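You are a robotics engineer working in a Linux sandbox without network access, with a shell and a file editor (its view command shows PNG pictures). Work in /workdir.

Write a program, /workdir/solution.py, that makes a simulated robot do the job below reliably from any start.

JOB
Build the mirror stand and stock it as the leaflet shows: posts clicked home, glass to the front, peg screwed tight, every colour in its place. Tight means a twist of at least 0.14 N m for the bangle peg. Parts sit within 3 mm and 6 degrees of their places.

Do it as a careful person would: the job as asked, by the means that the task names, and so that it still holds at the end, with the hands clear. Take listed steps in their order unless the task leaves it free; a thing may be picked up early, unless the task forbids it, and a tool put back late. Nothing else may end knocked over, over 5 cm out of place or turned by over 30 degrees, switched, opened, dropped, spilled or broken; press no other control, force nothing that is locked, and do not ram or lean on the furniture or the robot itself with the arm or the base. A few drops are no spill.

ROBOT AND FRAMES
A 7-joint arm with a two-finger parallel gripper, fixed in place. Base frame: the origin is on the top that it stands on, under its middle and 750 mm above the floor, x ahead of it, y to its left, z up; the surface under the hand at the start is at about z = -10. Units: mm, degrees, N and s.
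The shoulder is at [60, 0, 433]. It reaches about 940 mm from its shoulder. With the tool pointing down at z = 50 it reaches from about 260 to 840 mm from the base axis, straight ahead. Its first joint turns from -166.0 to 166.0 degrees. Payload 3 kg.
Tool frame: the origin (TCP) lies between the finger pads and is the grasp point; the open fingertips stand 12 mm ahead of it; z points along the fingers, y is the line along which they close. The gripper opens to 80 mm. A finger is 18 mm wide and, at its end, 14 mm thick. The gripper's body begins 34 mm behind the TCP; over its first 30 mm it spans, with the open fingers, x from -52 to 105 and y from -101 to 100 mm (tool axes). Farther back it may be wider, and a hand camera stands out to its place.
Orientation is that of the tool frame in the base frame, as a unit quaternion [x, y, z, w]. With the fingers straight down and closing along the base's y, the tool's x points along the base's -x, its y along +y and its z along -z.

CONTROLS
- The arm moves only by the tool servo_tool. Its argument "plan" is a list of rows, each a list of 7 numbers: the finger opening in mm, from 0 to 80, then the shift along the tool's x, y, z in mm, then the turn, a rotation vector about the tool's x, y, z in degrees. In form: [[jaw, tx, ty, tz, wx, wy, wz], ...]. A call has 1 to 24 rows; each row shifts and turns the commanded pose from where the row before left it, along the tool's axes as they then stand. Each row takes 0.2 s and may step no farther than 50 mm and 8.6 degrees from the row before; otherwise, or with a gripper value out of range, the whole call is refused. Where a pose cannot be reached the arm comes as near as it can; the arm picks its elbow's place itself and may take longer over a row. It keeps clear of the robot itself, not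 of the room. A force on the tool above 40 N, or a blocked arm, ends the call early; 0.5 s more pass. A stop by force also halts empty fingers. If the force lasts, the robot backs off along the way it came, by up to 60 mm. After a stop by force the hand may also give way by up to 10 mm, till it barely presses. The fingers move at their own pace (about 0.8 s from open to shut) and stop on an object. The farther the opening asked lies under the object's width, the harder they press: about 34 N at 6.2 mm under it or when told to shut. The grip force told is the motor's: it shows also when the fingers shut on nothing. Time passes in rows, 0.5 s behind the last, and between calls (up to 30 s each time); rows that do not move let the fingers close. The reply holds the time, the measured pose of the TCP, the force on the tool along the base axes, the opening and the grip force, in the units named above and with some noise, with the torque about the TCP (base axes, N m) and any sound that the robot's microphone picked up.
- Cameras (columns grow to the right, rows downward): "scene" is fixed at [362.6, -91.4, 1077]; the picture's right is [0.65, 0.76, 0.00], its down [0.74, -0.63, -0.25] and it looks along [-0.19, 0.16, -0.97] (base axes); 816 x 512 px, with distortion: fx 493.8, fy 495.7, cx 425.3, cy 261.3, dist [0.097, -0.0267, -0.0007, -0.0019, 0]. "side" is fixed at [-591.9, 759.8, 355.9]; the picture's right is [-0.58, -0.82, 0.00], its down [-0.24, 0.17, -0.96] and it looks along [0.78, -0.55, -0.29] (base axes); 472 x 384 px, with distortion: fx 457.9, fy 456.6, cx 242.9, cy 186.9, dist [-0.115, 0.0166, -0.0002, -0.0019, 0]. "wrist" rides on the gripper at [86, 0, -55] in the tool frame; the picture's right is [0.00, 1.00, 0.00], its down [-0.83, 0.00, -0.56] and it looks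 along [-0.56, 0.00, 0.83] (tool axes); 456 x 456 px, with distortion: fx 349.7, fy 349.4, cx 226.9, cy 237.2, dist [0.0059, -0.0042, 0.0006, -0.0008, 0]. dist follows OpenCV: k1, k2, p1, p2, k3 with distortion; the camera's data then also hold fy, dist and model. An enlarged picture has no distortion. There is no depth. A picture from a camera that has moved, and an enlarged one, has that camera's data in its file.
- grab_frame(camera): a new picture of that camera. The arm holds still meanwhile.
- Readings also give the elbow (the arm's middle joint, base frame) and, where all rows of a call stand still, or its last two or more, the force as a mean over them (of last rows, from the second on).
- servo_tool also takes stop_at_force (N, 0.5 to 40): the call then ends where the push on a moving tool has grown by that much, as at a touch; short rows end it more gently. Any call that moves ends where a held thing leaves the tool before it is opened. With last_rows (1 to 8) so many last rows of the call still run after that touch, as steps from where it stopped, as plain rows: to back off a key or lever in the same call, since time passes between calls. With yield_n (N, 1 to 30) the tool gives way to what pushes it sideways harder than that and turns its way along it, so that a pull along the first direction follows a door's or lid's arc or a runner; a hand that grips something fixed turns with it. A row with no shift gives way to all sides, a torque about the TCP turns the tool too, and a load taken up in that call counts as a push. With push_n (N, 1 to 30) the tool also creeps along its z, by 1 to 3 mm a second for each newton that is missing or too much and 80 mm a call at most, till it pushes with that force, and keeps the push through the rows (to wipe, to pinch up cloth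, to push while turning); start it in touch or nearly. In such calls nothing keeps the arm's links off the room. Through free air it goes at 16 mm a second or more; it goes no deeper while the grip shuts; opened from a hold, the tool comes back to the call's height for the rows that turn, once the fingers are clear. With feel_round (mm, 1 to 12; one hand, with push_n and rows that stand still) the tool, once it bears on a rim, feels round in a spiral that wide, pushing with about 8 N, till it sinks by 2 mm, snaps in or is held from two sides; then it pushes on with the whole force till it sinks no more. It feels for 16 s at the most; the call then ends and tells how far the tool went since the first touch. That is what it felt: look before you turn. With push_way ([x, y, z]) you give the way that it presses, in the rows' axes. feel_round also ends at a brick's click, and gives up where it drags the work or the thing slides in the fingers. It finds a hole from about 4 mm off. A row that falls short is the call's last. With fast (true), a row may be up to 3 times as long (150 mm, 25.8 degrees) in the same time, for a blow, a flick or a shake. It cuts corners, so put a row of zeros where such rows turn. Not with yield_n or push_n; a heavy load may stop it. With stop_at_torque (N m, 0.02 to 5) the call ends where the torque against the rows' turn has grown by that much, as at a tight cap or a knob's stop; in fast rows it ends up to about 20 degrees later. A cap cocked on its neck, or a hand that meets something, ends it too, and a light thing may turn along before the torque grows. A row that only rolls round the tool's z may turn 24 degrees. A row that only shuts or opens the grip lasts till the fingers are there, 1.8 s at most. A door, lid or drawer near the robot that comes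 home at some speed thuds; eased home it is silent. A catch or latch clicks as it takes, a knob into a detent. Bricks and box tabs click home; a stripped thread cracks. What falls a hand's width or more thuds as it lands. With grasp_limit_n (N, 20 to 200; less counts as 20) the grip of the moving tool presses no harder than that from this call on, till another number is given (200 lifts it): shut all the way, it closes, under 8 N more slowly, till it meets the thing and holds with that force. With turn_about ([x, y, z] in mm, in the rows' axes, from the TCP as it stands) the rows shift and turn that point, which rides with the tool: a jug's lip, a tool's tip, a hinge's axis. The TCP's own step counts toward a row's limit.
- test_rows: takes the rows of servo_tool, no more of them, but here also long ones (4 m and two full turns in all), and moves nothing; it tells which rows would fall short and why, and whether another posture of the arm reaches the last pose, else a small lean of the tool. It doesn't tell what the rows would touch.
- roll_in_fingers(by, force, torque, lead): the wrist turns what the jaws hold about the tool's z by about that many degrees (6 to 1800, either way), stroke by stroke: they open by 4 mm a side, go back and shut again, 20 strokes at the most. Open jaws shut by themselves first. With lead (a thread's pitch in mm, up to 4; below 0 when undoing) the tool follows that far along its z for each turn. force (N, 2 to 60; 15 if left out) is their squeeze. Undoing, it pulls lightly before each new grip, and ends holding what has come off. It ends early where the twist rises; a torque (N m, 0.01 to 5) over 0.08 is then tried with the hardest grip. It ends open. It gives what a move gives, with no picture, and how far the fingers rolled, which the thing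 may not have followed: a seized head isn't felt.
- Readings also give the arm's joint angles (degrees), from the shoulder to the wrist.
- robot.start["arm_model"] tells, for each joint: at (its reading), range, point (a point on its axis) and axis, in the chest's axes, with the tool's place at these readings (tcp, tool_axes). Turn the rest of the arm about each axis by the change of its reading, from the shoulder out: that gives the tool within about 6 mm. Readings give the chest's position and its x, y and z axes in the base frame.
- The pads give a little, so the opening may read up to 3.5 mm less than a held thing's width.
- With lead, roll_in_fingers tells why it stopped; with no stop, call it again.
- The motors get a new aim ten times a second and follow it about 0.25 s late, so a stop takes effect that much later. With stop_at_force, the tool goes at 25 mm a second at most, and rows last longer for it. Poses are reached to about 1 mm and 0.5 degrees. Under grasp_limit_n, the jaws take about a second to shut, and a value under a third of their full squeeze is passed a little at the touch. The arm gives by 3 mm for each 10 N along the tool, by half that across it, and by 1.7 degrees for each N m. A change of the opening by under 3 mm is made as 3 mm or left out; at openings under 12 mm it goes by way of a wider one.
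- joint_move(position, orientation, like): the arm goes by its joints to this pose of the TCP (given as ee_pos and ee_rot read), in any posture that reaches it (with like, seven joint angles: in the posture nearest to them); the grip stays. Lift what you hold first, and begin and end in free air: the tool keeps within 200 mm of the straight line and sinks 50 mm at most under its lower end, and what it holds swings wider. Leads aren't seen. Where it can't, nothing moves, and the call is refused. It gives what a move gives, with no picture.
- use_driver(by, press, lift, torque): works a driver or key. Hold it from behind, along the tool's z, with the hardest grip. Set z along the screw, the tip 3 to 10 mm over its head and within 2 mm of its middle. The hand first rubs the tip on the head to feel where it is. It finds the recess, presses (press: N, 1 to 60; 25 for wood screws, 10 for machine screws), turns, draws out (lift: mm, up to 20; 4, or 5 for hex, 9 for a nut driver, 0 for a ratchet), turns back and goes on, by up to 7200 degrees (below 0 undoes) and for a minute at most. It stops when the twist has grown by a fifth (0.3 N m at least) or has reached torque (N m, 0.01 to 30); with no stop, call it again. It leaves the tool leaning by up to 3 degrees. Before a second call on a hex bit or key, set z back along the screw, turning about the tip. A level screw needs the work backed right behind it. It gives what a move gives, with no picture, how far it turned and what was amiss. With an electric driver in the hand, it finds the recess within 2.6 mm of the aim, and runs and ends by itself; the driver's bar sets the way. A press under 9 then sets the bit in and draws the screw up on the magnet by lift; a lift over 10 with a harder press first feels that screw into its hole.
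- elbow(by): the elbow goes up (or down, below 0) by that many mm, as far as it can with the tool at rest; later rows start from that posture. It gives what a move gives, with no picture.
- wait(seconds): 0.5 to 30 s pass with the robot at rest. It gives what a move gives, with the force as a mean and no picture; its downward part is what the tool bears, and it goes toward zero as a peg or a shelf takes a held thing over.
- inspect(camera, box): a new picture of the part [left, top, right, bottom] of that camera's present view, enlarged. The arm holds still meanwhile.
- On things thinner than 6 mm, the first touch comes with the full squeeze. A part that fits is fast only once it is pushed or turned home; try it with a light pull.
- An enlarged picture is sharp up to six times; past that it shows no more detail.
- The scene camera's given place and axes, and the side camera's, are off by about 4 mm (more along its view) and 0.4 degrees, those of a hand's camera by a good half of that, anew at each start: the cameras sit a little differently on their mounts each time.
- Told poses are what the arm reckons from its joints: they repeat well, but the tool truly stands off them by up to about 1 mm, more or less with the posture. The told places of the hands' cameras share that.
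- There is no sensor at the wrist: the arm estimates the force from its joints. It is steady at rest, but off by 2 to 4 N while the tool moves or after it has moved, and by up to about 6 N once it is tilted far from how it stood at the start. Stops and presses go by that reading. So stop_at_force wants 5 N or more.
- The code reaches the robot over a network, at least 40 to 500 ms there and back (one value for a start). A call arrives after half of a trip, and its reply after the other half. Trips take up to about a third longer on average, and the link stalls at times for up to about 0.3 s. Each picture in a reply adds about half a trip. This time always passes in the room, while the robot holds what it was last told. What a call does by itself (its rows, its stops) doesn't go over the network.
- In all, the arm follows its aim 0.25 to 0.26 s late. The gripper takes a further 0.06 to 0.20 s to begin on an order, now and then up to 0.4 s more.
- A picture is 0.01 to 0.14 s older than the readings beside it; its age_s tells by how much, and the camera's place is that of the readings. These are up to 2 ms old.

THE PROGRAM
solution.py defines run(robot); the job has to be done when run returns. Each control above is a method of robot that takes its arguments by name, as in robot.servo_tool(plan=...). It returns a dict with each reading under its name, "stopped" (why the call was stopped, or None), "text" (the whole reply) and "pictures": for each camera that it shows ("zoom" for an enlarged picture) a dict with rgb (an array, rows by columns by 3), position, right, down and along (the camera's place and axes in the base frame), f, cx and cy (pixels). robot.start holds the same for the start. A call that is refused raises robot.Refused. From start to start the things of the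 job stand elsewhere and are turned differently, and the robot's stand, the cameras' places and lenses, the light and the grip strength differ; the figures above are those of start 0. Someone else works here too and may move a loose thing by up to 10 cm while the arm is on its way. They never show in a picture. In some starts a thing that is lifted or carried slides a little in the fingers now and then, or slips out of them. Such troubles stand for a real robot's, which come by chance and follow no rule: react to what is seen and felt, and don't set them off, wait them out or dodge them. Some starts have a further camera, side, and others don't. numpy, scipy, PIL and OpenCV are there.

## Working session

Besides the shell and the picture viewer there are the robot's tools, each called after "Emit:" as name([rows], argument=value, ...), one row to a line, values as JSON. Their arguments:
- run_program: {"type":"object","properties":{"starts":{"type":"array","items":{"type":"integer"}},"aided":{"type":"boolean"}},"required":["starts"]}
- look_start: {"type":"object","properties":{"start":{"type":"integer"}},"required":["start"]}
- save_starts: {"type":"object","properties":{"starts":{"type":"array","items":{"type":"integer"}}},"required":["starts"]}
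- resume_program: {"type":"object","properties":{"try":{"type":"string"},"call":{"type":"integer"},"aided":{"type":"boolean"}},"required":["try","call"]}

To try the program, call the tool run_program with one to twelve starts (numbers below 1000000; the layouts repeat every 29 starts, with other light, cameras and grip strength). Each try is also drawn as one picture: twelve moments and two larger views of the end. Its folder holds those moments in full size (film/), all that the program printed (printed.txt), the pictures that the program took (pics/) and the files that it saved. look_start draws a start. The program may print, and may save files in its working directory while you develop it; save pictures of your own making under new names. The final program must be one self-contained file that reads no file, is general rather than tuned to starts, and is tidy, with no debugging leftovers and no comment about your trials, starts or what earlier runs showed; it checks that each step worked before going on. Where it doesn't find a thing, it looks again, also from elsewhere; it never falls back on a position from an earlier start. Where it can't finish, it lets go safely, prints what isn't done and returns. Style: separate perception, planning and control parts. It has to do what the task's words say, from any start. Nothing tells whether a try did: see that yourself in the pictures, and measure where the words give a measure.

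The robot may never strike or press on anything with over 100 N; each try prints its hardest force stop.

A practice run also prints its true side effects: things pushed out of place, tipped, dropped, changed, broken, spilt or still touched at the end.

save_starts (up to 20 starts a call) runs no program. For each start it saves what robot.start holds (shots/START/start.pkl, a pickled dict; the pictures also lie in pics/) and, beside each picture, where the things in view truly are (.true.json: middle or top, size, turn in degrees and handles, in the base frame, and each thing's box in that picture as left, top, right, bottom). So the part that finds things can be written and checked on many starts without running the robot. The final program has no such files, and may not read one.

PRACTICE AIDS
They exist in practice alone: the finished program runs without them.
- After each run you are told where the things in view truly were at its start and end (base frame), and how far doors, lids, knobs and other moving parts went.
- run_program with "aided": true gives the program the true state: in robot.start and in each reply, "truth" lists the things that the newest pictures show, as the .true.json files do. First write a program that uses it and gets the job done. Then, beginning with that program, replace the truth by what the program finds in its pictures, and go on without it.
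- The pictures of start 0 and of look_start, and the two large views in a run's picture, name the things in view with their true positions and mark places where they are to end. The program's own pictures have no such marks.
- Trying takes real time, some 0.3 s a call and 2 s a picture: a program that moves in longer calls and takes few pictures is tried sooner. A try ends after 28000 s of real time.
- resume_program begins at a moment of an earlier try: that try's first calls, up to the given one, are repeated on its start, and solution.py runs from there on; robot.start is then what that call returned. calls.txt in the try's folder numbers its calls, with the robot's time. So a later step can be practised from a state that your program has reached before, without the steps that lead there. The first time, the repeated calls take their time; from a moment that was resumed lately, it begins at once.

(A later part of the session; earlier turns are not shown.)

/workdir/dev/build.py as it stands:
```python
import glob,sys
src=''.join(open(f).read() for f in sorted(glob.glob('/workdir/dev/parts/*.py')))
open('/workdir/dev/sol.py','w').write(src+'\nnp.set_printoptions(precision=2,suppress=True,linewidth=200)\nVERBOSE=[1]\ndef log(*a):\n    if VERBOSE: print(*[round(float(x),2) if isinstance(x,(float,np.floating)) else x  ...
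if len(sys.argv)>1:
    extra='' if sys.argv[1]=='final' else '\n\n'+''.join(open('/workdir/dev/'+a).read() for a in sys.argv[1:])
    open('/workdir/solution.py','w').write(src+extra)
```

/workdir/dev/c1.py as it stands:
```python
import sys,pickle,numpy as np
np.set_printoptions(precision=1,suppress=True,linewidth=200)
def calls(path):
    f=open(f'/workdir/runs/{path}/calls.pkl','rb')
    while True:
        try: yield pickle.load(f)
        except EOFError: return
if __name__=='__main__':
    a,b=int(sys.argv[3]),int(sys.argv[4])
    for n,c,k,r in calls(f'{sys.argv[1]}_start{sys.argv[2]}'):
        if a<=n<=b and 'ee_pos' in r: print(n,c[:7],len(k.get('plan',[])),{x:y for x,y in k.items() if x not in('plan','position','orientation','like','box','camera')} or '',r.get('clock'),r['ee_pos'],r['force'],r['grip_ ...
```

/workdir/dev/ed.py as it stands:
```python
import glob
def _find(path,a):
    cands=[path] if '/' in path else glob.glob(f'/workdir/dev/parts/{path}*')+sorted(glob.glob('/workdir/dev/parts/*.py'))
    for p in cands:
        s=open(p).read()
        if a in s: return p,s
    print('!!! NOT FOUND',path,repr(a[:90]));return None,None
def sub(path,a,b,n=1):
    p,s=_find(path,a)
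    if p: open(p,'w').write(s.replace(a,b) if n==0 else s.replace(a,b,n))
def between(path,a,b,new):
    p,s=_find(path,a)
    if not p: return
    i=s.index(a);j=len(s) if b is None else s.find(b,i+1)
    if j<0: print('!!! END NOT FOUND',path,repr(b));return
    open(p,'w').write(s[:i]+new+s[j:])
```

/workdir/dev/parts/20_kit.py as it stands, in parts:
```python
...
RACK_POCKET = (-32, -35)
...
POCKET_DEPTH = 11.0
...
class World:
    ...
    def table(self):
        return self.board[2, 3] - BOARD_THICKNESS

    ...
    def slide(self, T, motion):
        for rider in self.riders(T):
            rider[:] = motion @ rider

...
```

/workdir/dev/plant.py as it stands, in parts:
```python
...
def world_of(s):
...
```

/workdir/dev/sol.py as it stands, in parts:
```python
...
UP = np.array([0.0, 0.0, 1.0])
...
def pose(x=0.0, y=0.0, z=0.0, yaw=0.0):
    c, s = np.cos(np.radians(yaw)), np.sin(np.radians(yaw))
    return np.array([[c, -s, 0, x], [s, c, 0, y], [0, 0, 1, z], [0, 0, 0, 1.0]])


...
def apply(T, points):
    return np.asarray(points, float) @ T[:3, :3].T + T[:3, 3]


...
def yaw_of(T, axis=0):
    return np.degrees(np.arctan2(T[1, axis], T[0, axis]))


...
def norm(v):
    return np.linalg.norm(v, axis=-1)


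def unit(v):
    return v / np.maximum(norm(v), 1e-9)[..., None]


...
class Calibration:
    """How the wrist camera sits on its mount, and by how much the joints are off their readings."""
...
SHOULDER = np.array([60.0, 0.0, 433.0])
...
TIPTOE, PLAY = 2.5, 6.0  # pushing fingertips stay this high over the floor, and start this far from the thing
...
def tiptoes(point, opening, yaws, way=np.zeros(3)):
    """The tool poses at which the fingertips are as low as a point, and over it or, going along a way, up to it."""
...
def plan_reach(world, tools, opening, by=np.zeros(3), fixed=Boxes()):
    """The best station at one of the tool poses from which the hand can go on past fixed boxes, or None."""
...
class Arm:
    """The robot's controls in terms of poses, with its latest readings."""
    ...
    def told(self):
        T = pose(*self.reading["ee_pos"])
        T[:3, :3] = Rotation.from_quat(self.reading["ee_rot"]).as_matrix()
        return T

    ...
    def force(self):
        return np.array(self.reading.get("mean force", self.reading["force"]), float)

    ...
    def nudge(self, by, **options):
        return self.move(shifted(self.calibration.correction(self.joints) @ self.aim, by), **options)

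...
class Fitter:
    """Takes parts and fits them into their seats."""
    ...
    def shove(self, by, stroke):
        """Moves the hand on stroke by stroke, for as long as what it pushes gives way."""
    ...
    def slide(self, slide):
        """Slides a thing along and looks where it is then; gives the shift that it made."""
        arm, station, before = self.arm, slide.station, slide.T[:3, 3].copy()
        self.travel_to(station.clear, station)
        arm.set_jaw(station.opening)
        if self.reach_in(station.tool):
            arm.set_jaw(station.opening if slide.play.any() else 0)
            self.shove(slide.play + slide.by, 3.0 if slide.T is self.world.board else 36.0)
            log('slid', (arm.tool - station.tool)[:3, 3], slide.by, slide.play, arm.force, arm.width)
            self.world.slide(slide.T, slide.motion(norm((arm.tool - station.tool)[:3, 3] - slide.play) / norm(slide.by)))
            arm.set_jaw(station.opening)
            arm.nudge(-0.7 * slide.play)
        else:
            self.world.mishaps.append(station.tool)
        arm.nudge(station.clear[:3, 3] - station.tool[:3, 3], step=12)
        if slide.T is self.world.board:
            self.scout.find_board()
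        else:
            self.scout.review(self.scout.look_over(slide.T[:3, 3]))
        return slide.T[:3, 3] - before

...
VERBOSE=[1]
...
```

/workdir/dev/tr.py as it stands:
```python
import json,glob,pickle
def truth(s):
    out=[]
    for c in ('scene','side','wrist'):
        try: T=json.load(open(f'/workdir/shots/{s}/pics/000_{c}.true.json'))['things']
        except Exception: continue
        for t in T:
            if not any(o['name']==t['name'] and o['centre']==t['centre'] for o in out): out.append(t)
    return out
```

```bash
cd /workdir/dev; cat drop.py; cat parts/50_plan.py; grep -n "CHAMFER" parts/20_kit.py | head -3; sed -n 234,275p parts/20_kit.py
```

```text
from plant import *
VERBOSE.clear()
import signal
def late(*a): raise TimeoutError
signal.signal(signal.SIGALRM,late)
ORDER=[n for st in STEPS for n in st]
def play(W,names,most=9):
    out=[]
    for _ in range(most+len(names)):
        parts=[W.parts[n] for n in names if not W.parts[n].placed]
        if not parts: return True,out
        t0=time.time();pl=plan_step(W,parts);dt=time.time()-t0;dt=f'({dt:.0f}s)' if dt>15 else ''
        if pl is None: return False,out+[dt]
        if isinstance(pl,Slide):
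            W.slide(pl.T,pl.motion());out.append(f"{'tray' if pl.T is W.parts_tray or pl.T is W.stock_tray else type(pl).__name__}{norm(pl.by):.0f}{'t'*int(pl.curve!=0)}"+dt)
        else:
            a,b,seat,p=pl;p.T=b.tool@inv(a.grasp.T);p.T=raised(p.T,-b.height);p.placed=seat.final
            if not seat.final: out.append(('up' if p.T[2,2]>.9 else 'lay')+':'+p.name[:3]+p.name.split()[-1][:2]+dt)
            elif a.cost+b.cost>8: out.append(f'{p.name[:3]}{a.cost+b.cost:.0f}/l{a.grasp.lean:.0f}'+dt)
    return False,out
def scenario(name,seed):
    r=np.random.default_rng(seed);s=int(r.integers(40));W=world_of(s)
    sl=plan_board_slide(W)
    if sl: W.slide(sl.T,sl.motion())
    for n in ORDER[:ORDER.index(name)]: W.parts[n].T,W.parts[n].placed=W.seat(W.parts[n]).T,True
    p=W.parts[name];c=p.middle;k=p.kind
    for i in range(2000):
        A=k.attitudes[r.integers(len(k.attitudes))] if k is POST else k.attitudes[0] if k in (RAIL,RACK,HOLDER) else k.attitudes[-1]
        T=pose(yaw=r.uniform(0,360))@A;xy=c+r.normal(0,45,3)
        T=shifted(T,(xy-apply(T,k.middle))*(1,1,0));T=raised(T,W.floor(xy[None])[0])
        if box_clearance(k.shape.boxes,raised(T,2),W.obstacles(p)+STAND)[0]>0: break
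    p.T=T
    return s,W,p
if __name__=='__main__':
  for a in sys.argv[1:]:
    if ':' in a and '.' in a.split(':')[0]:
        W=list(kept(a.split(':')[0],'mark'))[-1]['world'];ok,out=play(W,next(st for st in STEPS if any(not W.parts[n].placed for n in st)));print(a,'ok' if ok else 'FAIL',*out,flush=True);continue
    if ':' not in a:
        W=world_of(a);sl=plan_board_slide(W);o=[]
        if sl: W.slide(sl.T,sl.motion(.85))
        for st in STEPS:
            ok,out=play(W,st);o+=out
            if not ok:
                o.append('FAIL:'+st[0])
                for n in st: W.parts[n].T,W.parts[n].placed=W.seat(W.parts[n]).T,True
        print(a,*o,flush=True);continue
    n,lo,hi=a.split(':');name=[x for x in ORDER if n in x][0];o=[]
    for seed in range(int(lo),int(hi)):
        s,W,p=scenario(name,seed)
        signal.alarm(120)
        try: ok,out=play(W,next(st for st in STEPS if name in st))
        except TimeoutError: ok,out=False,['slow']
        o.append(f"{seed}{'' if ok else ' FAIL'} "+' '.join(out))
    print(name,' | '.join(o),flush=True)


# ====================================================================== planning

SHOULDER = np.array([60.0, 0.0, 433.0])
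ARM_LINKS = ((0, 0, 0), (0, -90, 0), (0, 90, 316), (82.5, 90, 0), (-82.5, -90, 384), (0, 90, 0), (88, 90, 0))
JOINT_SIGN = np.array([1, 1, 1, -1, 1, -1, 1.0])
JOINT_ZERO = np.array([0, 0, 0, 0, 0, 180, 0.0])
JOINT_RANGE = np.array([(-164, 164), (-99, 99), (-164, 164), (6, 174), (-164, 164), (-33, 179), (-209, 119.0)])
STRAIGHT_ELBOW = 27.0
ARM_BALLS = np.array([  # link, place on it, radius
    (1, 0, -150, 0, 62), (1, 0, 0, 70, 60), (0, 0, -70, 0, 60), (2, 0, 0, -80, 60), (2, 82, 55, 0, 56),
    (3, 0, 0, 55, 56), (3, -82, 80, 0, 58), (4, 0, 0, -220, 58), (4, 0, 50, -170, 45), (4, 0, 85, -110, 35),
    (4, 0, 90, -55, 38), (4, 0, 82, 0, 50), (4, 0, 35, 0, 50), (4, 0, -8, 0, 52), (5, 45, 0, 0, 48),
    (5, 88, 40, 0, 50), (5, 88, -15, 0, 50)], float)
FOREARM = slice(7, None)


def arm_frames(q):
    """The frames of the seven links and of the tool, for rows of joint angles."""
    angle = np.radians(np.atleast_2d(q) * JOINT_SIGN + JOINT_ZERO)
    T, frames = pose(*SHOULDER), []
    spin = np.tile(np.eye(4), (len(angle), 1, 1))
    for (a, alpha, d), c, s in zip(ARM_LINKS, np.cos(angle).T, np.sin(angle).T):
        spin[:, 0, 0], spin[:, 0, 1], spin[:, 1, 0], spin[:, 1, 1], spin[:, 2, 3] = c, -s, s, c, d
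        T = T @ (pose(a) @ turn(x=alpha)) @ spin
        frames.append(T)
    return np.stack(frames + [T @ pose(0, 0, 207, 180)], 1)


def solve_joints(targets, seeds, steps=14):
    """Joint angles near the seeds that reach the tool poses; NaN where none are found."""
    q = np.array(np.broadcast_to(seeds, (len(targets), 7)), float)
    lost = np.isnan(q).any(1)
    q[lost] = JOINT_RANGE.mean(1)
    low, high = JOINT_RANGE[:, 0] + 0.5, JOINT_RANGE[:, 1] - 0.5
    low[3] = STRAIGHT_ELBOW + 8
    free = np.ones_like(q)
    for _ in range(steps):
        F = arm_frames(q)
        twist_left = Rotation.from_matrix(targets[:, :3, :3] @ F[:, 7, :3, :3].transpose(0, 2, 1)).as_rotvec()
        error = np.hstack([targets[:, :3, 3] - F[:, 7, :3, 3], 250 * twist_left])
        if norm(error).max() < 0.1:
            break
        axes = F[:, :7, :3, 2] * JOINT_SIGN[:, None]
        Jt = np.concatenate([np.cross(axes, F[:, 7:, :3, 3] - F[:, :7, :3, 3]), 250 * axes], 2)
        W = Jt * free[..., None]
        dq = np.degrees(W @ np.linalg.solve(Jt.transpose(0, 2, 1) @ W + 60 * np.eye(6), error[..., None]))[..., 0]
        wanted = q + dq / np.maximum(abs(dq).max(1, keepdims=True) / 25, 1)
        q = np.clip(wanted, low, high)
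        free = np.where(q == wanted, 1.0, 0.01)
    q[lost | (norm(error) > 0.5)] = np.nan
    return q


def all_postures(targets):
    """Postures for each tool pose, found by putting the wrist at many places round the tool's axis."""
    z = targets[:, None, :3, 2]
    back = SHOULDER - targets[:, None, :3, 3] + 207 * z
    outward = -unit(back - z * (back * z).sum(2, keepdims=True))
    angle = np.radians(np.tile(np.arange(-120, 121, 5.0), 2))[:, None]
    x6 = outward * np.cos(angle) + np.cross(z, outward) * np.sin(angle)
    R6 = np.stack(np.broadcast_arrays(x6, -z, np.cross(z, x6)), 3)
    vx, vy, vz = np.moveaxis(((back + 88 * x6)[:, :, None] @ R6)[:, :, 0], 2, 0)  # the shoulder, from the wrist
    x7 = (-targets[:, None, None, :3, 0] @ R6)[:, :, 0]
    upper, fore = np.hypot(316, 82.5), np.hypot(384, 82.5)
    with np.errstate(invalid="ignore"):
        bend = np.arccos((vx ** 2 + vy ** 2 + vz ** 2 - upper ** 2 - fore ** 2) / (2 * upper * fore))
        q4 = -bend - np.arctan2(82.5, 316) - np.arctan2(82.5, 384)
        along = -384 - 316 * np.cos(q4) + 82.5 * np.sin(q4)
        q6 = np.arctan2(vx, vy) + np.repeat((1, -1), len(angle) // 2) * np.arccos(along / np.hypot(vx, vy))
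    q5 = np.arctan2(vz, vx * np.cos(q6) - vy * np.sin(q6))
    wrist = Rotation.from_euler("YZY", np.nan_to_num(np.stack([-q4, q5, -q6], 2)).reshape(-1, 3)).as_matrix()
    R3 = R6 @ (wrist @ turn(x=90)[:3, :3]).transpose(0, 2, 1).reshape(R6.shape)
    q = np.concatenate([np.stack([np.arctan2(s * R3[..., 1, 2], s * R3[..., 0, 2]),
                                  s * np.arccos(np.clip(R3[..., 2, 2], -1, 1)),
                                  np.arctan2(s * R3[..., 2, 1], -s * R3[..., 2, 0]),
                                  q4, q5, q6, np.arctan2(x7[..., 2], x7[..., 0])], 2) for s in (1, -1)], 1)
    middle = JOINT_RANGE.mean(1)
    return middle + wrap((np.degrees(q) - JOINT_ZERO) * JOINT_SIGN - middle)


def posture_cost(q):
    """Grows as joints near their ends, the arm stretches or the elbow swings out."""
    room = np.minimum(q - JOINT_RANGE[:, 0], JOINT_RANGE[:, 1] - q)
    cost = (ramp(room, np.array([25, 20, 25, 8, 25, 20, 30]), 0) ** 2).sum(-1) * 2.5
    cost += 3 * ramp(q[..., 3] - STRAIGHT_ELBOW, 40, 5) ** 2 + (q[..., 2] / 90) ** 2 + (q[..., 4] / 150) ** 2
    return np.where((room > (3, 3, 3, 0.4, 3, 3, 5)).all(-1), cost, np.inf)


def arm_clearance(q, obstacles):
    """The least gap of the arm's links to the obstacles; gaps within the robot, which it minds itself, count fourfold."""
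    q = np.atleast_2d(q)
    F = arm_frames(np.nan_to_num(q))
    links = F[:, ARM_BALLS[:, 0].astype(int)]
    balls = (links[..., :3, :3] @ ARM_BALLS[:, 1:4, None])[..., 0] + links[..., :3, 3]

    def gap(boxes, which):
        return (boxes.distance(balls[:, which].reshape(-1, 3)).reshape(len(q), -1) - ARM_BALLS[which, 4]).min(1)

    folded = norm(balls[:, :3, None] - balls[:, None, FOREARM]) - ARM_BALLS[:3, 4:] - ARM_BALLS[FOREARM, 4] - 18
    own = np.min([gap(STAND, slice(None)), gap(TRUNK, FOREARM), folded.min((1, 2)),
                  box_clearance(PALM, F[:, 7], STAND + TRUNK, 15.0)], 0)
    least = np.minimum(4 * own, gap(obstacles, FOREARM))
    return np.where(np.isnan(q).any(1), -1.0, least)


def postures(targets, obstacles, least_gap=6.0):
    """The best posture for each tool pose, and its cost (infinite where there is none)."""
    options = all_postures(np.asarray(targets).reshape(-1, 4, 4))
    plain = posture_cost(options)
    order = plain.argsort(1)
    rows = np.arange(len(options))
    best, cost = np.full((len(rows), 7), np.nan), np.full(len(rows), np.inf)
    for rank in (0, 1, 2, 3, 5, 7, 10, 14, 19):
        k = np.flatnonzero(plain[rows, order[:, rank]] + 0.1 < cost)
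        if not len(k):
            break
        q = options[k, order[k, rank]]
        gap = arm_clearance(q, obstacles)
        trial = np.where(gap > least_gap, plain[k, order[k, rank]] + 2 * ramp(gap, 45, least_gap) ** 2, np.inf)
        better = trial < cost[k]
        best[k[better]], cost[k[better]] = q[better], trial[better]
    return best, cost
71:CHAMFER = 0.7
99:    return Shape(edges + holes.at(pose(z=-CHAMFER)), boxes + Boxes.drum(4, 0, STUD_HEIGHT, *STUD))
143:    sockets = copies(Edges.rectangle(9.8, 9.8, 28 - CHAMFER, hole=True), [(x, 0) for x in SOCKETS.values()])
DOWN = np.diag([-1.0, 1.0, -1.0, 1.0])
PAD_MIDDLE = 3.0  # the pads' two grooves cross this far ahead of the TCP


class Grasp:
    """A way to hold a thing: the tool's pose in the thing's frame, the width there and a cost."""

    def __init__(self, T, width, cost=0.0):
        self.T, self.width, self.cost, self.family = T, width, cost, None
        self.lean = angle_between(T[:3, 2], -UP)


def grasps(points, yaws, leans, width, roll=0, depth=PAD_MIDDLE):
    """Grasps with the hand at each yaw and leaning either way, at points (toward the camera, across, height, cost)."""
    return [Grasp(pose(yaw=yaw) @ pose(-p[0], *p[1:3]) @ turn(x=roll) @ DOWN @ turn(y=lean) @ pose(z=-depth),
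                  width, p[3] + abs(lean) / 30)
            for p in points for yaw in yaws for lean in {s * a for a in leans for s in (1, -1)}]


def by_ends(length, yaws):
    """Grasps on both ends of a thing that lies."""
    return sum((grasps([(0, 0, length / 2, 3)], yaws, (0,), length, roll) for roll in (-90, 90)), [])


def by_bristles(width):
    """Grasps on a brush's head, also askew."""
    askew = sum((grasps([(0, 0, 112, 4)], ALL_ROUND, (90,), width - 1, roll, 6) for roll in (-30, -15, 15, 30)), [])
    return grasps([(0, 0, 111, 0)], ALL_ROUND, (0, 60), width) + grasps([(0, 0, 111, 0)], ALL_ROUND, (90,), width, 0, 6) + askew


class Kind:
    """A sort of loose part.  Its frame lies in the middle of its foot as it stands in place.

    It looks the same after a turn by symmetry (0: round), comes to rest in one of the attitudes
    on a level top, and sits as deep as stand in its holder on the tray.
    """

    def __init__(self, shape, height, symmetry, attitudes, ways_to_hold, stand=0.0):
        self.shape, self.height, self.stand = shape, height, stand
        self.attitudes = [raised(A, -shape.edges.at(A).points[:, 2].min(initial=0)) for A in attitudes]
        clear = box_clearance(PALM, [grasp.T for grasp in ways_to_hold], shape.boxes) > 1.5
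        self.grasps = list(itertools.compress(ways_to_hold, clear))
```

```bash
cd /workdir/dev; python3 build.py; cat > b1.py <<'EOF'
from plant import *
VERBOSE.clear()
for s in list(range(40))+[42,43,48,49,51,54,57,62,64,65,78,91,93,94,122,123,151,152,180,181]:
    try: W=world_of(s)
    except Exception as e: continue
    B=W.board
    if norm((B[:3,3]-SHOULDER)[:2])>=315: continue
    at=apply(B,(-5,RACK_POCKET[1]+18,TIPTOE-POCKET_DEPTH));way=B[:3,1];out=[]
    for op,yaws in ((40.,(0,180)),(0.,(90,270))):
        tools=tiptoes(at-PLAY*way,op,yaw_of(pose(*way),3)+np.array(yaws),way)
        o=[]
        for T in tools:
            st=plan_reach(W,T[None],op,37*way)
            if st is not None: o.append((round(np.degrees(np.arcsin(T[:3,2]@(way if op else B[:3,0])))),round(st.cost,1)))
        out.append(' '.join(f'{a}:{b}' for a,b in sorted(o,key=lambda x:abs(x[0]))[:4]))
    print(s,round(norm((B[:3,3]-SHOULDER)[:2])),round(norm(at[:2])),' | '.join(out))
EOF
python3 b1.py
```

```text
0 259 284 -20:0.8 -37:1.9 | 
1 262 288 -20:0.8 -27:1.3 -37:1.2 | 
2 251 293 0:0.9 0:0.9 -10:1.6 10:2.2 | 
3 290 316 0:0.8 10:3.1 -10:0.4 -20:1.2 | 
4 258 286 -37:1.6 | 
7 272 315 0:0.8 0:0.8 -10:0.7 10:1.5 | 
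8 260 303 0:0.8 0:0.8 -10:1.6 10:1.8 | 
10 296 332 0:0.8 0:0.8 -10:0.4 10:1.3 | 
11 311 326 -10:1.9 -20:0.8 -37:1.3 | 
12 269 304 0:0.8 0:1.0 -10:1.0 10:1.8 | 
15 286 324 0:0.8 0:0.8 -10:0.5 10:1.4 | 
16 255 298 0:0.9 0:0.9 -10:1.4 10:1.9 | 
17 245 289 0:0.9 0:0.9 -10:1.2 10:3.4 | 
19 263 287 -20:0.9 -37:1.2 | 
20 262 296 0:0.9 0:1.0 -10:1.4 -10:1.3 | 
21 292 330 0:0.8 0:0.8 -10:0.4 10:1.3 | 
23 299 339 0:0.7 0:0.7 -10:0.4 10:1.3 | 
24 290 319 0:1.0 -10:0.6 10:2.1 -10:0.4 | 
25 288 308 -10:1.1 -20:0.7 -27:2.6 -37:1.2 | 
26 280 323 0:0.8 0:0.8 -10:0.6 10:1.5 | 
27 280 306 -10:0.6 -20:0.8 -20:0.7 -27:0.9 | 
28 305 330 0:0.7 -10:2.0 10:1.4 -10:0.3 | 
29 266 303 0:1.4 0:0.8 -10:1.0 10:1.5 | 
30 273 299 0:2.5 -10:0.7 -20:0.7 -27:1.4 | 
31 251 294 0:0.9 0:0.9 -10:1.7 10:2.2 | 
32 287 313 0:0.8 -10:0.4 -20:0.7 -27:1.0 | 
33 246 288 0:0.9 0:0.9 -10:1.6 10:3.5 | 
34 212 255 0:0.9 10:3.2 -10:1.0 -20:1.5 | 
35 260 302 0:0.8 0:0.8 -10:1.4 10:1.9 | 
36 286 314 0:0.8 -10:2.0 -10:0.4 -20:0.7 | 
37 260 303 0:0.8 0:0.8 -10:1.2 10:1.7 | 
38 282 314 0:0.8 0:0.8 -10:0.6 10:1.7 | 
39 276 303 -10:0.7 -20:0.8 -20:0.7 -27:0.9 | 
49 262 296 0:0.9 0:1.0 -10:1.3 -10:1.2 | 
51 271 314 0:0.8 0:0.8 -10:0.9 10:1.5 | 
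54 288 308 -10:1.1 -20:0.7 -37:1.2 | 
57 305 330 0:0.7 -10:2.0 10:1.4 -10:0.3 | 
62 258 286 -37:1.6 | 
64 260 303 0:0.8 0:0.8 -10:0.8 10:1.9 | 
65 272 315 0:0.8 0:0.8 -10:0.9 10:1.5 | 
78 262 296 0:0.9 0:1.0 -10:1.2 -10:1.1 | 
91 258 286 -37:1.3 | 
94 281 308 0:0.8 -10:0.5 -20:1.1 -20:0.7 | 
122 260 303 0:0.8 0:0.8 -10:0.8 10:1.9 | 
123 272 315 0:0.8 0:0.8 -10:0.8 10:1.5 | 
152 272 315 0:0.8 0:0.8 -10:0.8 10:1.5 | 
181 281 308 0:0.8 -10:0.5 -20:1.1 -20:0.7 | 
```

```bash
cd /workdir/dev; for s in 35 36 25; do grep "slid\|at grasp" ../runs/038_start$s/printed.txt | head -2; done; sed -n 60,63p ../runs/038_start19/calls.txt | cut -c1-150
python3 - <<'EOF'
from ed import *
between('64','    def shove(self, by, stroke):','    def slide(self','''    def shove(self, by, stroke, rise=0.0):
        """Moves the hand on stroke by stroke while what it pushes gives way; rising strokes keep it from wedging."""
        arm, start, way = self.arm, self.arm.tool, unit(by)
        for _ in range(3 + int(3 * norm(by) / stroke)):
            left = norm(by) - (arm.tool - start)[:3, 3] @ way
            if left < 1.5 + rise or norm(arm.force) > 30:
                return
            arm.nudge(min(left, stroke) * way + rise * UP, step=1.6, stop_at_force=16)
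            if rise:
                arm.nudge(-rise * way)
                arm.nudge((start - arm.tool)[2, 3] * UP)

''')
EOF
cat > exp_push.py <<'EOF'
def run(robot):
    arm=Arm.__new__(Arm);arm.robot,arm.reading=robot,robot.start;arm.jaw=40.;arm.calibration=Calibration();arm.sounds='';arm.aim=arm.told
    f=Fitter(arm,None,None)
    x=arm.told[:3,0]*(1,1,0);way=unit(x)*np.sign(x@arm.told[:3,3])
    c=Arm.call;start=arm.told
    def call(self,control,**k):
        r=c(self,control,**k)
        d=(self.told-start)[:3,3];print(f"{d@way:.1f} {d[2]:.1f} F {self.force@way:.0f} {self.force[2]:.0f}",str(r['stopped'] or '')[18:70],end='\n' if STATE['n']%3==0 else ' | ');return r
    Arm.call=call
    f.shove(43*way,9.0,3.0)
EOF
echo '{"script":"exp_push.py"}' > cfg.json; python3 build.py dev.py
```

```text
[56] at grasp False [-0.09 -0.39 -0.68] [-0.06  0.14 -0.14]
[81] slid [44.22 -0.05  8.66] [36.95  1.85  0.  ] [5.99 0.3  0.  ] [-14.7  -1.   11. ] 39.8
[61] at grasp False [-0.04 -0.31  0.51] [-0.29  0.04 -0.04]
[82] slid [30.1  28.84  2.55] [26.66 25.66  0.  ] [4.32 4.16 0.  ] [-10.7  -9.5   7.7] 40.0
[61] at grasp False [ 0.27  0.18 -0.25] [ 0.02 -0.1   0.08]
[86] slid [25.05 30.93  6.67] [23.34 28.71  0.  ] [3.78 4.66 0.  ] [-8.9 -6.4  9.2] 0.0
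60 124.9 s servo_tool
61 127.4 s servo_tool
62 128.8 s servo_tool
63 129.9 s servo_tool
```

Emit:
resume_program(try="038_start19", call=62)

```text
start 19: the program ran to its end; ended at 155 s after 21 calls; force stops 0; side effects: mirror base is still touched; picture: runs/039_start19/film.png
truly, at the start (base frame, mm): mirror middle [54.0, 506.0, 63.0], turned -50.0 degrees; top rail middle [-87.0, 387.0, 15.0], turned -50.0 degrees; bangle middle [536.0, -13.0, 9.0], turned -118.0 degrees; lipstick rack middle [220.0, -148.0, 9.0], turned 141.0 degrees; brush holder middle [438.0, -153.0, 23.0], turned -46.0 degrees; red lipstick middle [437.0, -86.0, 37.0], turned -151.0 degrees; pink lipstick middle [425.0, 37.0, 37.0], turned -108.0 degrees; orange lipstick middle [494.0, -80.0, 37.0], turned -168.0 degrees; purple lipstick middle [380.0, -35.0, 37.0], turned -46.0 degrees; teal nail polish middle [392.0, 8.0, 34.0], turned -57.0 degrees; yellow nail polish middle [426.0, -24.0, 34.0], turned 54.0 degrees; black powder brush middle [454.0, 119.0, 12.0], turned -77.0 degrees; white blusher brush middle [487.0, 34.0, 62.0], turned -46.0 degrees; grooved post middle [-61.0, 487.0, 75.0], turned -50.0 degrees; grooved post middle [-22.0, 442.0, 75.0], turned -50.0 degrees; bangle peg middle [23.0, 388.0, 27.0], turned 130.0 degrees
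truly, at the end (base frame, mm): mirror middle [54.0, 506.0, 63.0], turned -50.0 degrees; top rail middle [-87.0, 387.0, 15.0], turned -50.0 degrees; bangle middle [536.0, -13.0, 9.0], turned -118.0 degrees; lipstick rack middle [220.0, -148.0, 9.0], turned 141.0 degrees; brush holder middle [438.0, -153.0, 23.0], turned -46.0 degrees; red lipstick middle [437.0, -86.0, 37.0], turned -151.0 degrees; pink lipstick middle [425.0, 37.0, 37.0], turned -108.0 degrees; orange lipstick middle [494.0, -80.0, 37.0], turned -168.0 degrees; purple lipstick middle [380.0, -35.0, 37.0], turned -46.0 degrees; teal nail polish middle [392.0, 8.0, 34.0], turned -57.0 degrees; yellow nail polish middle [426.0, -24.0, 34.0], turned 54.0 degrees; black powder brush middle [454.0, 120.0, 12.0], turned -76.0 degrees; white blusher brush middle [487.0, 34.0, 62.0], turned -46.0 degrees; grooved post middle [-61.0, 487.0, 75.0], turned -50.0 degrees; grooved post middle [-22.0, 442.0, 75.0], turned -50.0 degrees; bangle peg middle [23.0, 388.0, 27.0], turned 130.0 degrees
8.6 2.2 F 1 1  | 5.9 2.2 F 3 0  | 5.8 0.0 F 3 1 
11.6 2.7 F -3 1  | 11.7 3.5 F 2 1  | 10.8 0.9 F 1 1 
16.4 3.4 F -9 4  | 16.4 3.4 F -3 1  | 16.0 1.7 F -4 -0 
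22.4 3.4 F -9 7  | 22.3 3.3 F -5 5  | 21.5 1.5 F -6 18 
28.0 3.2 F -9 7  | 27.9 3.2 F -3 1  | 27.3 1.2 F -5 7 
33.9 3.5 F -10 7  | 33.7 3.4 F -5 4  | 32.9 1.9 F -7 12 
39.1 3.3 F -11 6  | 39.0 3.2 F -4 3  | 38.7 1.5 F -6 5
```

Emit:
resume_program(try="038_start35", call=57)

```text
start 35: the program ran to its end; ended at 151 s after 27 calls; force stops 0; side effects: mirror base is still touched; picture: runs/040_start35/film.png
truly, at the start (base frame, mm): mirror middle [364.0, 380.0, 67.0], turned -91.0 degrees; top rail middle [95.0, 250.0, 5.0], turned -13.0 degrees; bangle middle [384.0, -314.0, 13.0], turned -92.0 degrees; lipstick rack middle [211.0, -211.0, 19.0], turned -92.0 degrees; brush holder middle [229.0, -322.0, 28.0], turned -92.0 degrees; red lipstick middle [272.0, -244.0, 41.0], turned -92.0 degrees; pink lipstick middle [276.0, -154.0, 41.0], turned -92.0 degrees; orange lipstick middle [298.0, -321.0, 41.0], turned -145.0 degrees; purple lipstick middle [274.0, -199.0, 41.0], turned -92.0 degrees; teal nail polish middle [335.0, -172.0, 38.0], turned -92.0 degrees; yellow nail polish middle [313.0, -224.0, 38.0], turned 83.0 degrees; black powder brush middle [539.0, -293.0, 11.0], turned -47.0 degrees; white blusher brush middle [398.0, -229.0, 67.0], turned -92.0 degrees; grooved post middle [265.0, 441.0, 79.0], turned -91.0 degrees; grooved post middle [264.0, 381.0, 79.0], turned -91.0 degrees; bangle peg middle [263.0, 311.0, 31.0], turned 89.0 degrees
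truly, at the end (base frame, mm): mirror middle [364.0, 380.0, 67.0], turned -91.0 degrees; top rail middle [95.0, 250.0, 5.0], turned -13.0 degrees; bangle middle [384.0, -314.0, 13.0], turned -92.0 degrees; lipstick rack middle [211.0, -211.0, 19.0], turned -92.0 degrees; brush holder middle [229.0, -322.0, 28.0], turned -92.0 degrees; red lipstick middle [272.0, -244.0, 41.0], turned -92.0 degrees; pink lipstick middle [276.0, -154.0, 41.0], turned -92.0 degrees; orange lipstick middle [298.0, -321.0, 41.0], turned -145.0 degrees; purple lipstick middle [274.0, -199.0, 41.0], turned -92.0 degrees; teal nail polish middle [335.0, -172.0, 38.0], turned -92.0 degrees; yellow nail polish middle [313.0, -224.0, 38.0], turned 83.0 degrees; black powder brush middle [539.0, -293.0, 11.0], turned -47.0 degrees; white blusher brush middle [398.0, -229.0, 67.0], turned -92.0 degrees; grooved post middle [265.0, 441.0, 79.0], turned -91.0 degrees; grooved post middle [264.0, 381.0, 79.0], turned -91.0 degrees; bangle peg middle [263.0, 311.0, 31.0], turned 89.0 degrees
8.6 2.8 F -3 -2  | 6.4 2.7 F -2 -2  | 5.4 0.6 F -2 -1 
12.3 4.2 F -7 -1  | 11.4 4.1 F -2 -1  | 10.8 0.4 F -3 1 
16.7 3.7 F -11 4  | 16.6 3.7 F -5 -0  | 16.0 1.3 F -8 7 
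21.9 1.9 F -2 -0 the force on the tool changed by as much as was aske | 19.6 1.1 F -1 -1  | 19.7 -0.3 F -1 -0 
25.2 3.8 F -9 2  | 25.0 3.3 F -4 1  | 24.1 0.8 F -5 3 
29.1 2.3 F -1 -0 the force on the tool changed by as much as was aske | 26.2 1.0 F -1 -0  | 26.3 1.0 F -1 -0 
32.4 4.2 F -9 2  | 32.2 4.2 F -2 -1  | 31.2 0.5 F -6 14 
36.9 3.3 F -13 6  | 36.8 3.2 F -6 3  | 36.1 1.4 F -8 5 
40.9 3.0 F -13 5  | 40.8 2.9 F -7 4  | 40.2 1.5 F -10 18
```

```bash
cd /workdir/dev; cat > exp_push.py <<'EOF'
def run(robot):
    arm=Arm.__new__(Arm);arm.robot,arm.reading=robot,robot.start;arm.jaw=40.;arm.calibration=Calibration();arm.sounds='';arm.aim=arm.told
    x=arm.told[:3,0]*(1,1,0);way=unit(x)*np.sign(x@arm.told[:3,3])
    c=Arm.call;start=arm.told
    def call(self,control,**k):
        r=c(self,control,**k)
        d=(self.told-start)[:3,3];print(f"{d@way:.1f} {d[2]:.1f} F{self.force@way:.0f} {self.force[2]:.0f}",str(r['stopped'] or '')[40:65],end='\n' if STATE['n']%8==0 else '|');return r
    Arm.call=call
    arm.nudge(6*way,step=1.6,stop_at_force=16)
    for i in range(70): arm.nudge(.7*way,stop_at_force=12)
EOF
python3 build.py dev.py; python3 - <<'EOF'
from c1 import calls
for n,c,k,r in calls('038_start19'):
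    if n in(72,80): print(r['stopped'],{a:b for a,b in r.items() if a not in('truth','stopped','chest axes')})
EOF
```

```text
stopped in row 2: the force on the tool passed its limit at 40 N (the readings are from after the stop); the commanded pose is now the measured one {'clock': 140.2, 'ee_pos': [219.0, 192.7, 23.5], 'ee_rot': [0.913, 0.367, -0.167, 0.066], 'force': [1.8, 0.7, 0.0], 'torque': [-0.03, 0.17, -0.07], 'grip_width': 40.0, 'grip_force': 0.1, 'joint angles': [44.4, 36.0, 2.9, 158.0, -3.6, 6.7, -173.2], 'elbow': [236.9, 179.9, 640.2], "joints allow a turn about the tool's z of": [90.0, -20.0], 'chest position': [-0.1, 0.2, 433.0], 'stops so far': '1, the hardest at 40 N', 'stopped in row 2': 'the force on the tool passed its limit at 40 N (the readings are from after the stop); the commanded pose is now the measured one'}
stopped in row 2: the force on the tool passed its limit at 72 N (the readings are from after the stop); the commanded pose is now the measured one {'clock': 149.4, 'ee_pos': [230.5, 203.2, 24.7], 'ee_rot': [0.913, 0.365, -0.171, 0.068], 'force': [0.6, 0.6, 2.1], 'torque': [0.05, -0.05, -0.01], 'grip_width': 40.0, 'grip_force': 0.1, 'joint angles': [43.9, 35.6, 3.1, 155.6, -4.0, 10.1, -172.7], 'elbow': [238.1, 177.0, 642.1], "joints allow a turn about the tool's z of": [110.0, -30.0], 'chest position': [-0.1, 0.2, 433.0], 'stops so far': '2, the hardest at 72 N', 'stopped in row 2': 'the force on the tool passed its limit at 72 N (the readings are from after the stop); the commanded pose is now the measured one'}
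```

Emit:
resume_program(try="038_start35", call=57)

```text
start 35: the program ran to its end; ended at 188 s after 71 calls; force stops 1, the hardest at 40 N; side effects: mirror base is still touched; picture: runs/041_start35/film.png
truly, at the start (base frame, mm): mirror middle [364.0, 380.0, 67.0], turned -91.0 degrees; top rail middle [95.0, 250.0, 5.0], turned -13.0 degrees; bangle middle [384.0, -314.0, 13.0], turned -92.0 degrees; lipstick rack middle [211.0, -211.0, 19.0], turned -92.0 degrees; brush holder middle [229.0, -322.0, 28.0], turned -92.0 degrees; red lipstick middle [272.0, -244.0, 41.0], turned -92.0 degrees; pink lipstick middle [276.0, -154.0, 41.0], turned -92.0 degrees; orange lipstick middle [298.0, -321.0, 41.0], turned -145.0 degrees; purple lipstick middle [274.0, -199.0, 41.0], turned -92.0 degrees; teal nail polish middle [335.0, -172.0, 38.0], turned -92.0 degrees; yellow nail polish middle [313.0, -224.0, 38.0], turned 83.0 degrees; black powder brush middle [539.0, -293.0, 11.0], turned -47.0 degrees; white blusher brush middle [398.0, -229.0, 67.0], turned -92.0 degrees; grooved post middle [265.0, 441.0, 79.0], turned -91.0 degrees; grooved post middle [264.0, 381.0, 79.0], turned -91.0 degrees; bangle peg middle [263.0, 311.0, 31.0], turned 89.0 degrees
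truly, at the end (base frame, mm): mirror middle [364.0, 380.0, 67.0], turned -91.0 degrees; top rail middle [95.0, 250.0, 5.0], turned -13.0 degrees; bangle middle [384.0, -314.0, 13.0], turned -92.0 degrees; lipstick rack middle [211.0, -211.0, 19.0], turned -92.0 degrees; brush holder middle [229.0, -322.0, 28.0], turned -92.0 degrees; red lipstick middle [272.0, -244.0, 41.0], turned -92.0 degrees; pink lipstick middle [276.0, -154.0, 41.0], turned -92.0 degrees; orange lipstick middle [298.0, -321.0, 41.0], turned -145.0 degrees; purple lipstick middle [274.0, -199.0, 41.0], turned -92.0 degrees; teal nail polish middle [335.0, -172.0, 38.0], turned -92.0 degrees; yellow nail polish middle [313.0, -224.0, 38.0], turned 83.0 degrees; black powder brush middle [539.0, -293.0, 11.0], turned -47.0 degrees; white blusher brush middle [398.0, -229.0, 67.0], turned -92.0 degrees; grooved post middle [265.0, 441.0, 79.0], turned -91.0 degrees; grooved post middle [264.0, 381.0, 79.0], turned -91.0 degrees; bangle peg middle [263.0, 311.0, 31.0], turned 89.0 degrees
6.1 -0.2 F-3 -1 |6.0 -0.2 F-3 -1 |7.0 -0.2 F-3 -1 |7.9 -0.1 F-3 -1 |9.0 -0.3 F-3 -0 |9.0 -0.3 F-3 -0 |9.9 -0.2 F-3 -0 |10.0 -0.2 F-6 0 
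10.0 -0.2 F-6 0 |10.0 -0.2 F-9 1 |11.0 0.3 F-10 4 |11.0 0.3 F-12 5 |11.0 0.3 F-14 6 |11.0 0.3 F-14 6 |11.9 0.8 F-14 7 |12.7 0.9 F-14 10 
12.8 0.9 F-17 10 |13.9 0.3 F-2 -0 changed by as much as was|13.6 -0.7 F-2 -0 |13.6 -0.7 F-4 0 |13.7 -0.7 F-7 2 |13.7 -0.6 F-10 2 |13.7 -0.6 F-10 2 |14.8 0.2 F-10 5 
14.8 0.2 F-13 6 |14.8 0.2 F-14 7 |15.8 0.3 F-14 6 |16.8 0.6 F-13 4 |16.8 0.5 F-14 7 |16.9 0.5 F-16 10 |17.7 0.3 F-17 11 |[32]   < servo_tool {} stopped in row 1: the force on the tool passed its limit at 40 N (the readings are from after the stop); the commanded pose is now the measured one
19.0 0.8 F-2 -1 passed its limit at 40 N 
[32] offset [0.42 0.48 0.41] [-0.06  0.11  0.34]
18.7 0.9 F-2 -1 |19.2 0.9 F-4 -1 |19.2 0.9 F-6 -0 |19.2 0.9 F-8 1 |19.2 0.9 F-11 1 |19.2 0.9 F-11 1 |20.1 1.3 F-13 6 |20.2 1.3 F-14 5 
21.5 1.7 F-13 6 |21.5 1.7 F-13 6 |21.6 1.7 F-15 9 |21.6 1.7 F-17 10 |22.2 0.8 F-2 -1 changed by as much as was|23.0 0.8 F-3 -1 |23.0 0.8 F-3 -1 |23.0 0.7 F-6 3 
23.0 0.6 F-8 1 |23.0 0.6 F-11 5 |23.0 0.6 F-11 5 |23.0 0.6 F-13 6 |24.0 1.0 F-13 7 |25.1 1.4 F-12 5 |25.2 1.3 F-13 6 |25.2 1.3 F-16 10 
25.2 1.4 F-18 10 |25.2 1.4 F-18 10 |26.5 1.6 F-17 9 |26.5 1.6 F-17 10 |28.1 1.2 F-3 0 changed by as much as was|27.9 0.7 F-6 2 |27.9 0.7 F-6 2 |27.9 0.7 F-8 4 
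27.9 0.7 F-10 5 |28.0 0.7 F-12 5 |28.0 0.7 F-12 5 |28.8 0.8 F-13 8 |29.9 1.1 F-13 7 |30.0 1.1 F-16 10 |30.0 1.1 F-16 9 |
```

```bash
cd /workdir/dev; cat > exp_push.py <<'EOF'
def run(robot):
    arm=Arm.__new__(Arm);arm.robot,arm.reading=robot,robot.start;arm.jaw=40.;arm.calibration=Calibration();arm.sounds='';arm.aim=arm.told
    x=arm.told[:3,0]*(1,1,0);way=unit(x)*np.sign(x@arm.told[:3,3])
    c=Arm.call;start=arm.told
    def call(self,control,**k):
        r=c(self,control,**k)
        d=(self.told-start)[:3,3];print(f"{d@way:.1f} {d[2]:.1f} F{self.force@way:.0f} {self.force[2]:.0f}",str(r['stopped'] or '')[40:65],end='|');return r
    Arm.call=call
    arm.nudge(6*way,step=1.6,stop_at_force=16)
    for j in range(6):
        for i in range(7): arm.nudge(1.5*way+1.0*UP,stop_at_force=12)
        arm.nudge(-7*way);arm.nudge((start-arm.told)[2,3]*UP-0.7*UP);arm.nudge(4*way,step=1.6,stop_at_force=12);print()
EOF
python3 build.py dev.py
```

```text
(no output)
```

Emit:
resume_program(try="038_start35", call=57)

```text
start 35: the program ran to its end; ended at 179 s after 61 calls; force stops 0; side effects: mirror base is still touched; picture: runs/042_start35/film.png
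truly, at the start (base frame, mm): mirror middle [364.0, 380.0, 67.0], turned -91.0 degrees; top rail middle [95.0, 250.0, 5.0], turned -13.0 degrees; bangle middle [384.0, -314.0, 13.0], turned -92.0 degrees; lipstick rack middle [211.0, -211.0, 19.0], turned -92.0 degrees; brush holder middle [229.0, -322.0, 28.0], turned -92.0 degrees; red lipstick middle [272.0, -244.0, 41.0], turned -92.0 degrees; pink lipstick middle [276.0, -154.0, 41.0], turned -92.0 degrees; orange lipstick middle [298.0, -321.0, 41.0], turned -145.0 degrees; purple lipstick middle [274.0, -199.0, 41.0], turned -92.0 degrees; teal nail polish middle [335.0, -172.0, 38.0], turned -92.0 degrees; yellow nail polish middle [313.0, -224.0, 38.0], turned 83.0 degrees; black powder brush middle [539.0, -293.0, 11.0], turned -47.0 degrees; white blusher brush middle [398.0, -229.0, 67.0], turned -92.0 degrees; grooved post middle [265.0, 441.0, 79.0], turned -91.0 degrees; grooved post middle [264.0, 381.0, 79.0], turned -91.0 degrees; bangle peg middle [263.0, 311.0, 31.0], turned 89.0 degrees
truly, at the end (base frame, mm): mirror middle [364.0, 380.0, 67.0], turned -91.0 degrees; top rail middle [95.0, 250.0, 5.0], turned -13.0 degrees; bangle middle [384.0, -314.0, 13.0], turned -92.0 degrees; lipstick rack middle [211.0, -211.0, 19.0], turned -92.0 degrees; brush holder middle [229.0, -322.0, 28.0], turned -92.0 degrees; red lipstick middle [272.0, -244.0, 41.0], turned -92.0 degrees; pink lipstick middle [276.0, -154.0, 41.0], turned -92.0 degrees; orange lipstick middle [298.0, -321.0, 41.0], turned -145.0 degrees; purple lipstick middle [274.0, -199.0, 41.0], turned -92.0 degrees; teal nail polish middle [335.0, -172.0, 38.0], turned -92.0 degrees; yellow nail polish middle [313.0, -224.0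, 38.0], turned 83.0 degrees; black powder brush middle [539.0, -293.0, 11.0], turned -47.0 degrees; white blusher brush middle [398.0, -229.0, 67.0], turned -92.0 degrees; grooved post middle [265.0, 441.0, 79.0], turned -91.0 degrees; grooved post middle [264.0, 381.0, 79.0], turned -91.0 degrees; bangle peg middle [263.0, 311.0, 31.0], turned 89.0 degrees
6.1 -0.2 F-3 -1 |7.0 1.0 F-3 -1 |8.6 2.6 F-3 -1 |10.9 3.5 F-3 -1 |11.6 4.0 F-5 0 |11.9 4.8 F-7 -1 |12.7 5.9 F-8 0 |14.3 7.2 F-8 0 |10.2 7.1 F-2 -1 |9.3 -0.7 F-1 0 |11.4 -0.6 F-7 1 |
13.2 0.6 F-8 7 |14.5 1.5 F-9 1 |16.0 2.8 F-8 -0 |17.9 4.2 F-9 2 |19.5 5.3 F-9 1 |20.3 5.8 F-9 -4 |21.2 6.4 F-12 2 |18.3 7.3 F-2 -1 |17.1 -1.1 F-2 -1 |18.8 -1.0 F-3 -1 changed by as much as was|
19.4 -0.3 F-3 -1 |20.1 0.6 F-6 -2 |20.4 1.1 F-9 -1 |22.5 2.8 F-9 1 |23.5 3.9 F-9 0 |24.9 5.1 F-9 1 |26.3 6.2 F-9 1 |22.5 6.1 F-1 -1 |22.2 -0.4 F-1 -0 |23.9 -0.6 F-9 2 |
25.4 0.3 F-8 1 |26.7 1.2 F-8 0 |27.9 2.4 F-9 1 |30.1 3.8 F-9 2 |31.4 4.4 F-8 -1 |32.8 5.7 F-9 0 |33.9 6.5 F-8 1 |30.4 6.5 F-1 -2 |30.4 -0.5 F-1 -0 |31.4 -0.5 F-9 2 |
33.1 0.5 F-10 2 |34.3 1.7 F-8 2 |36.7 3.1 F-9 2 |38.1 3.6 F-10 5 |39.9 5.0 F-8 0 |41.3 6.2 F-8 -0 |42.8 7.3 F-8 1 |38.7 7.2 F-0 -1 |38.1 -1.1 F-1 -0 |39.8 -1.3 F-9 2 |
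40.9 -0.3 F-8 -0 |42.5 0.6 F-9 3 |44.5 2.1 F-5 -2 |45.4 2.8 F-8 0 |47.0 3.9 F-10 1 |48.7 4.8 F-9 -0 |50.3 5.9 F-8 1 |46.3 6.4 F-1 -1 |46.6 -1.1 F-2 -1 |47.8 -1.1 F-10 2 |
```

```bash
cd /workdir/dev; python3 - <<'EOF'
from ed import *
between('64','    def shove(self, by, stroke','    def slide(self','''    def shove(self, by):
        """Moves the hand on stroke by stroke, for as long as what it pushes gives way."""
        arm, start, way = self.arm, self.arm.tool, unit(by)
        for _ in range(3 + int(norm(by) / 24)):
            left = norm(by) - (arm.tool - start)[:3, 3] @ way
            if left < 1.5 or norm(arm.force) > 30:
                return
            arm.nudge(min(left, 36) * way, step=1.6, stop_at_force=16)

    def heave(self, by):
        """Pushes a heavy thing in short strokes that rise, so that the fingers do not wedge it against the table."""
        arm, start, way = self.arm, self.arm.tool, unit(by)
        up = start[:3, 2] / start[2, 2]
        for _ in range(2 + int(norm(by) / 4)):
            arm.nudge(11 * way + 7 * up, step=1.4, stop_at_force=14)
            gone = (arm.tool - start)[:3, 3]
            if (gone - gone[2] * up) @ way > norm(by) - 3:
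                return
            arm.nudge(-7 * way)
            arm.nudge(1.5 * way - (gone[2] + 0.5) * up, step=2.5, stop_at_force=9)

''')
sub('64',"self.shove(slide.play + slide.by, 3.0 if slide.T is self.world.board else 36.0)","(self.heave if slide.T is self.world.board else self.shove)(slide.play + slide.by)")
EOF
cat > exp_push.py <<'EOF'
def run(robot):
    arm=Arm.__new__(Arm);arm.robot,arm.reading=robot,robot.start;arm.jaw=40.;arm.calibration=Calibration();arm.sounds='';arm.aim=arm.told
    f=Fitter(arm,None,None)
    x=arm.told[:3,0]*(1,1,0);way=unit(x)*np.sign(x@arm.told[:3,3])
    c=Arm.call;start=arm.told
    def call(self,control,**k):
        r=c(self,control,**k)
        d=(self.told-start)[:3,3];print(f"{d@way:.1f} {d[2]:.1f} F {self.force@way:.0f} {self.force[2]:.0f}",str(r['stopped'] or '')[18:70],end='\n' if STATE['n']%3==0 else ' | ');return r
    Arm.call=call
    f.heave(43*way)
EOF
python3 build.py dev.py
```

```text
(no output)
```

Emit:
resume_program(try="038_start4", call=56)

```text
start 4: the program ran to its end; ended at 187 s after 36 calls; force stops 0; side effects: mirror base is still touched; picture: runs/043_start4/film.png
truly, at the start (base frame, mm): mirror middle [24.0, 460.0, 64.0], turned -42.0 degrees; top rail middle [-101.0, 323.0, 16.0], turned -42.0 degrees; bangle middle [571.0, -2.0, 10.0], turned -39.0 degrees; lipstick rack middle [281.0, -133.0, 10.0], turned -26.0 degrees; brush holder middle [469.0, -128.0, 24.0], turned -105.0 degrees; red lipstick middle [511.0, -87.0, 38.0], turned 93.0 degrees; pink lipstick middle [378.0, 6.0, 38.0], turned -39.0 degrees; orange lipstick middle [514.0, -40.0, 38.0], turned -39.0 degrees; purple lipstick middle [410.0, -33.0, 38.0], turned 26.0 degrees; teal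 nail polish middle [427.0, 44.0, 35.0], turned -39.0 degrees; yellow nail polish middle [474.0, 6.0, 35.0], turned -39.0 degrees; black powder brush middle [471.0, 159.0, 7.0], turned -119.0 degrees; white blusher brush middle [511.0, 59.0, 63.0], turned -39.0 degrees; grooved post middle [-88.0, 427.0, 76.0], turned -42.0 degrees; grooved post middle [-44.0, 386.0, 76.0], turned -42.0 degrees; bangle peg middle [8.0, 339.0, 28.0], turned 138.0 degrees
truly, at the end (base frame, mm): mirror middle [24.0, 460.0, 64.0], turned -42.0 degrees; top rail middle [-101.0, 323.0, 16.0], turned -42.0 degrees; bangle middle [571.0, -2.0, 10.0], turned -39.0 degrees; lipstick rack middle [281.0, -133.0, 10.0], turned -26.0 degrees; brush holder middle [469.0, -128.0, 24.0], turned -105.0 degrees; red lipstick middle [511.0, -87.0, 38.0], turned 93.0 degrees; pink lipstick middle [378.0, 6.0, 38.0], turned -39.0 degrees; orange lipstick middle [514.0, -40.0, 38.0], turned -39.0 degrees; purple lipstick middle [410.0, -33.0, 38.0], turned 26.0 degrees; teal nail polish middle [427.0, 44.0, 35.0], turned -39.0 degrees; yellow nail polish middle [474.0, 6.0, 35.0], turned -39.0 degrees; black powder brush middle [471.0, 159.0, 7.0], turned -119.0 degrees; white blusher brush middle [511.0, 59.0, 63.0], turned -39.0 degrees; grooved post middle [-88.0, 427.0, 76.0], turned -42.0 degrees; grooved post middle [-44.0, 386.0, 76.0], turned -42.0 degrees; bangle peg middle [8.0, 339.0, 28.0], turned 138.0 degrees
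16.0 6.6 F -2 -1  | 9.9 6.6 F 1 -1  | 5.8 -0.8 F 2 -1 
17.9 5.9 F 1 -1  the force on the tool changed by as much as was ask | 11.6 4.5 F 2 -0  | 8.1 -1.5 F 1 0 
20.9 5.8 F -2 1  the force on the tool changed by as much as was ask | 14.2 3.1 F 2 -0  | 11.2 -1.3 F 1 2 
21.8 3.7 F -2 2  the force on the tool changed by as much as was ask | 15.0 1.9 F 2 -1  | 13.0 -1.5 F 2 5 
24.5 4.0 F -1 2  the force on the tool changed by as much as was ask | 17.8 2.4 F 2 -1  | 16.8 -1.5 F 2 3 
26.5 3.8 F 1 -1  the force on the tool changed by as much as was ask | 20.8 3.0 F 3 -1  | 19.6 -0.9 F 2 0 
29.0 4.7 F -2 1  the force on the tool changed by as much as was ask | 22.8 3.0 F 3 -0  | 20.2 -1.4 F 2 2 
30.4 4.0 F -1 2  the force on the tool changed by as much as was ask | 24.9 2.6 F 2 -1  | 22.3 -1.4 F 2 -0 
34.5 5.2 F -11 2  | 32.5 5.2 F 1 -2  | 28.9 -0.1 F 1 0 
33.1 1.9 F -0 0 the force on the tool changed by as much as was aske | 26.1 1.7 F 2 -0  | 26.2 -1.0 F 1 -0 
37.2 5.3 F -2 1  the force on the tool changed by as much as was ask | 30.7 3.8 F 3 -1  | 28.1 -1.6 F 1 3 
40.2 5.1 F -2 1  the force on the tool changed by as much as was ask | 34.8 3.9 F 3 1  | 32.0 -1.4 F 3 2
```

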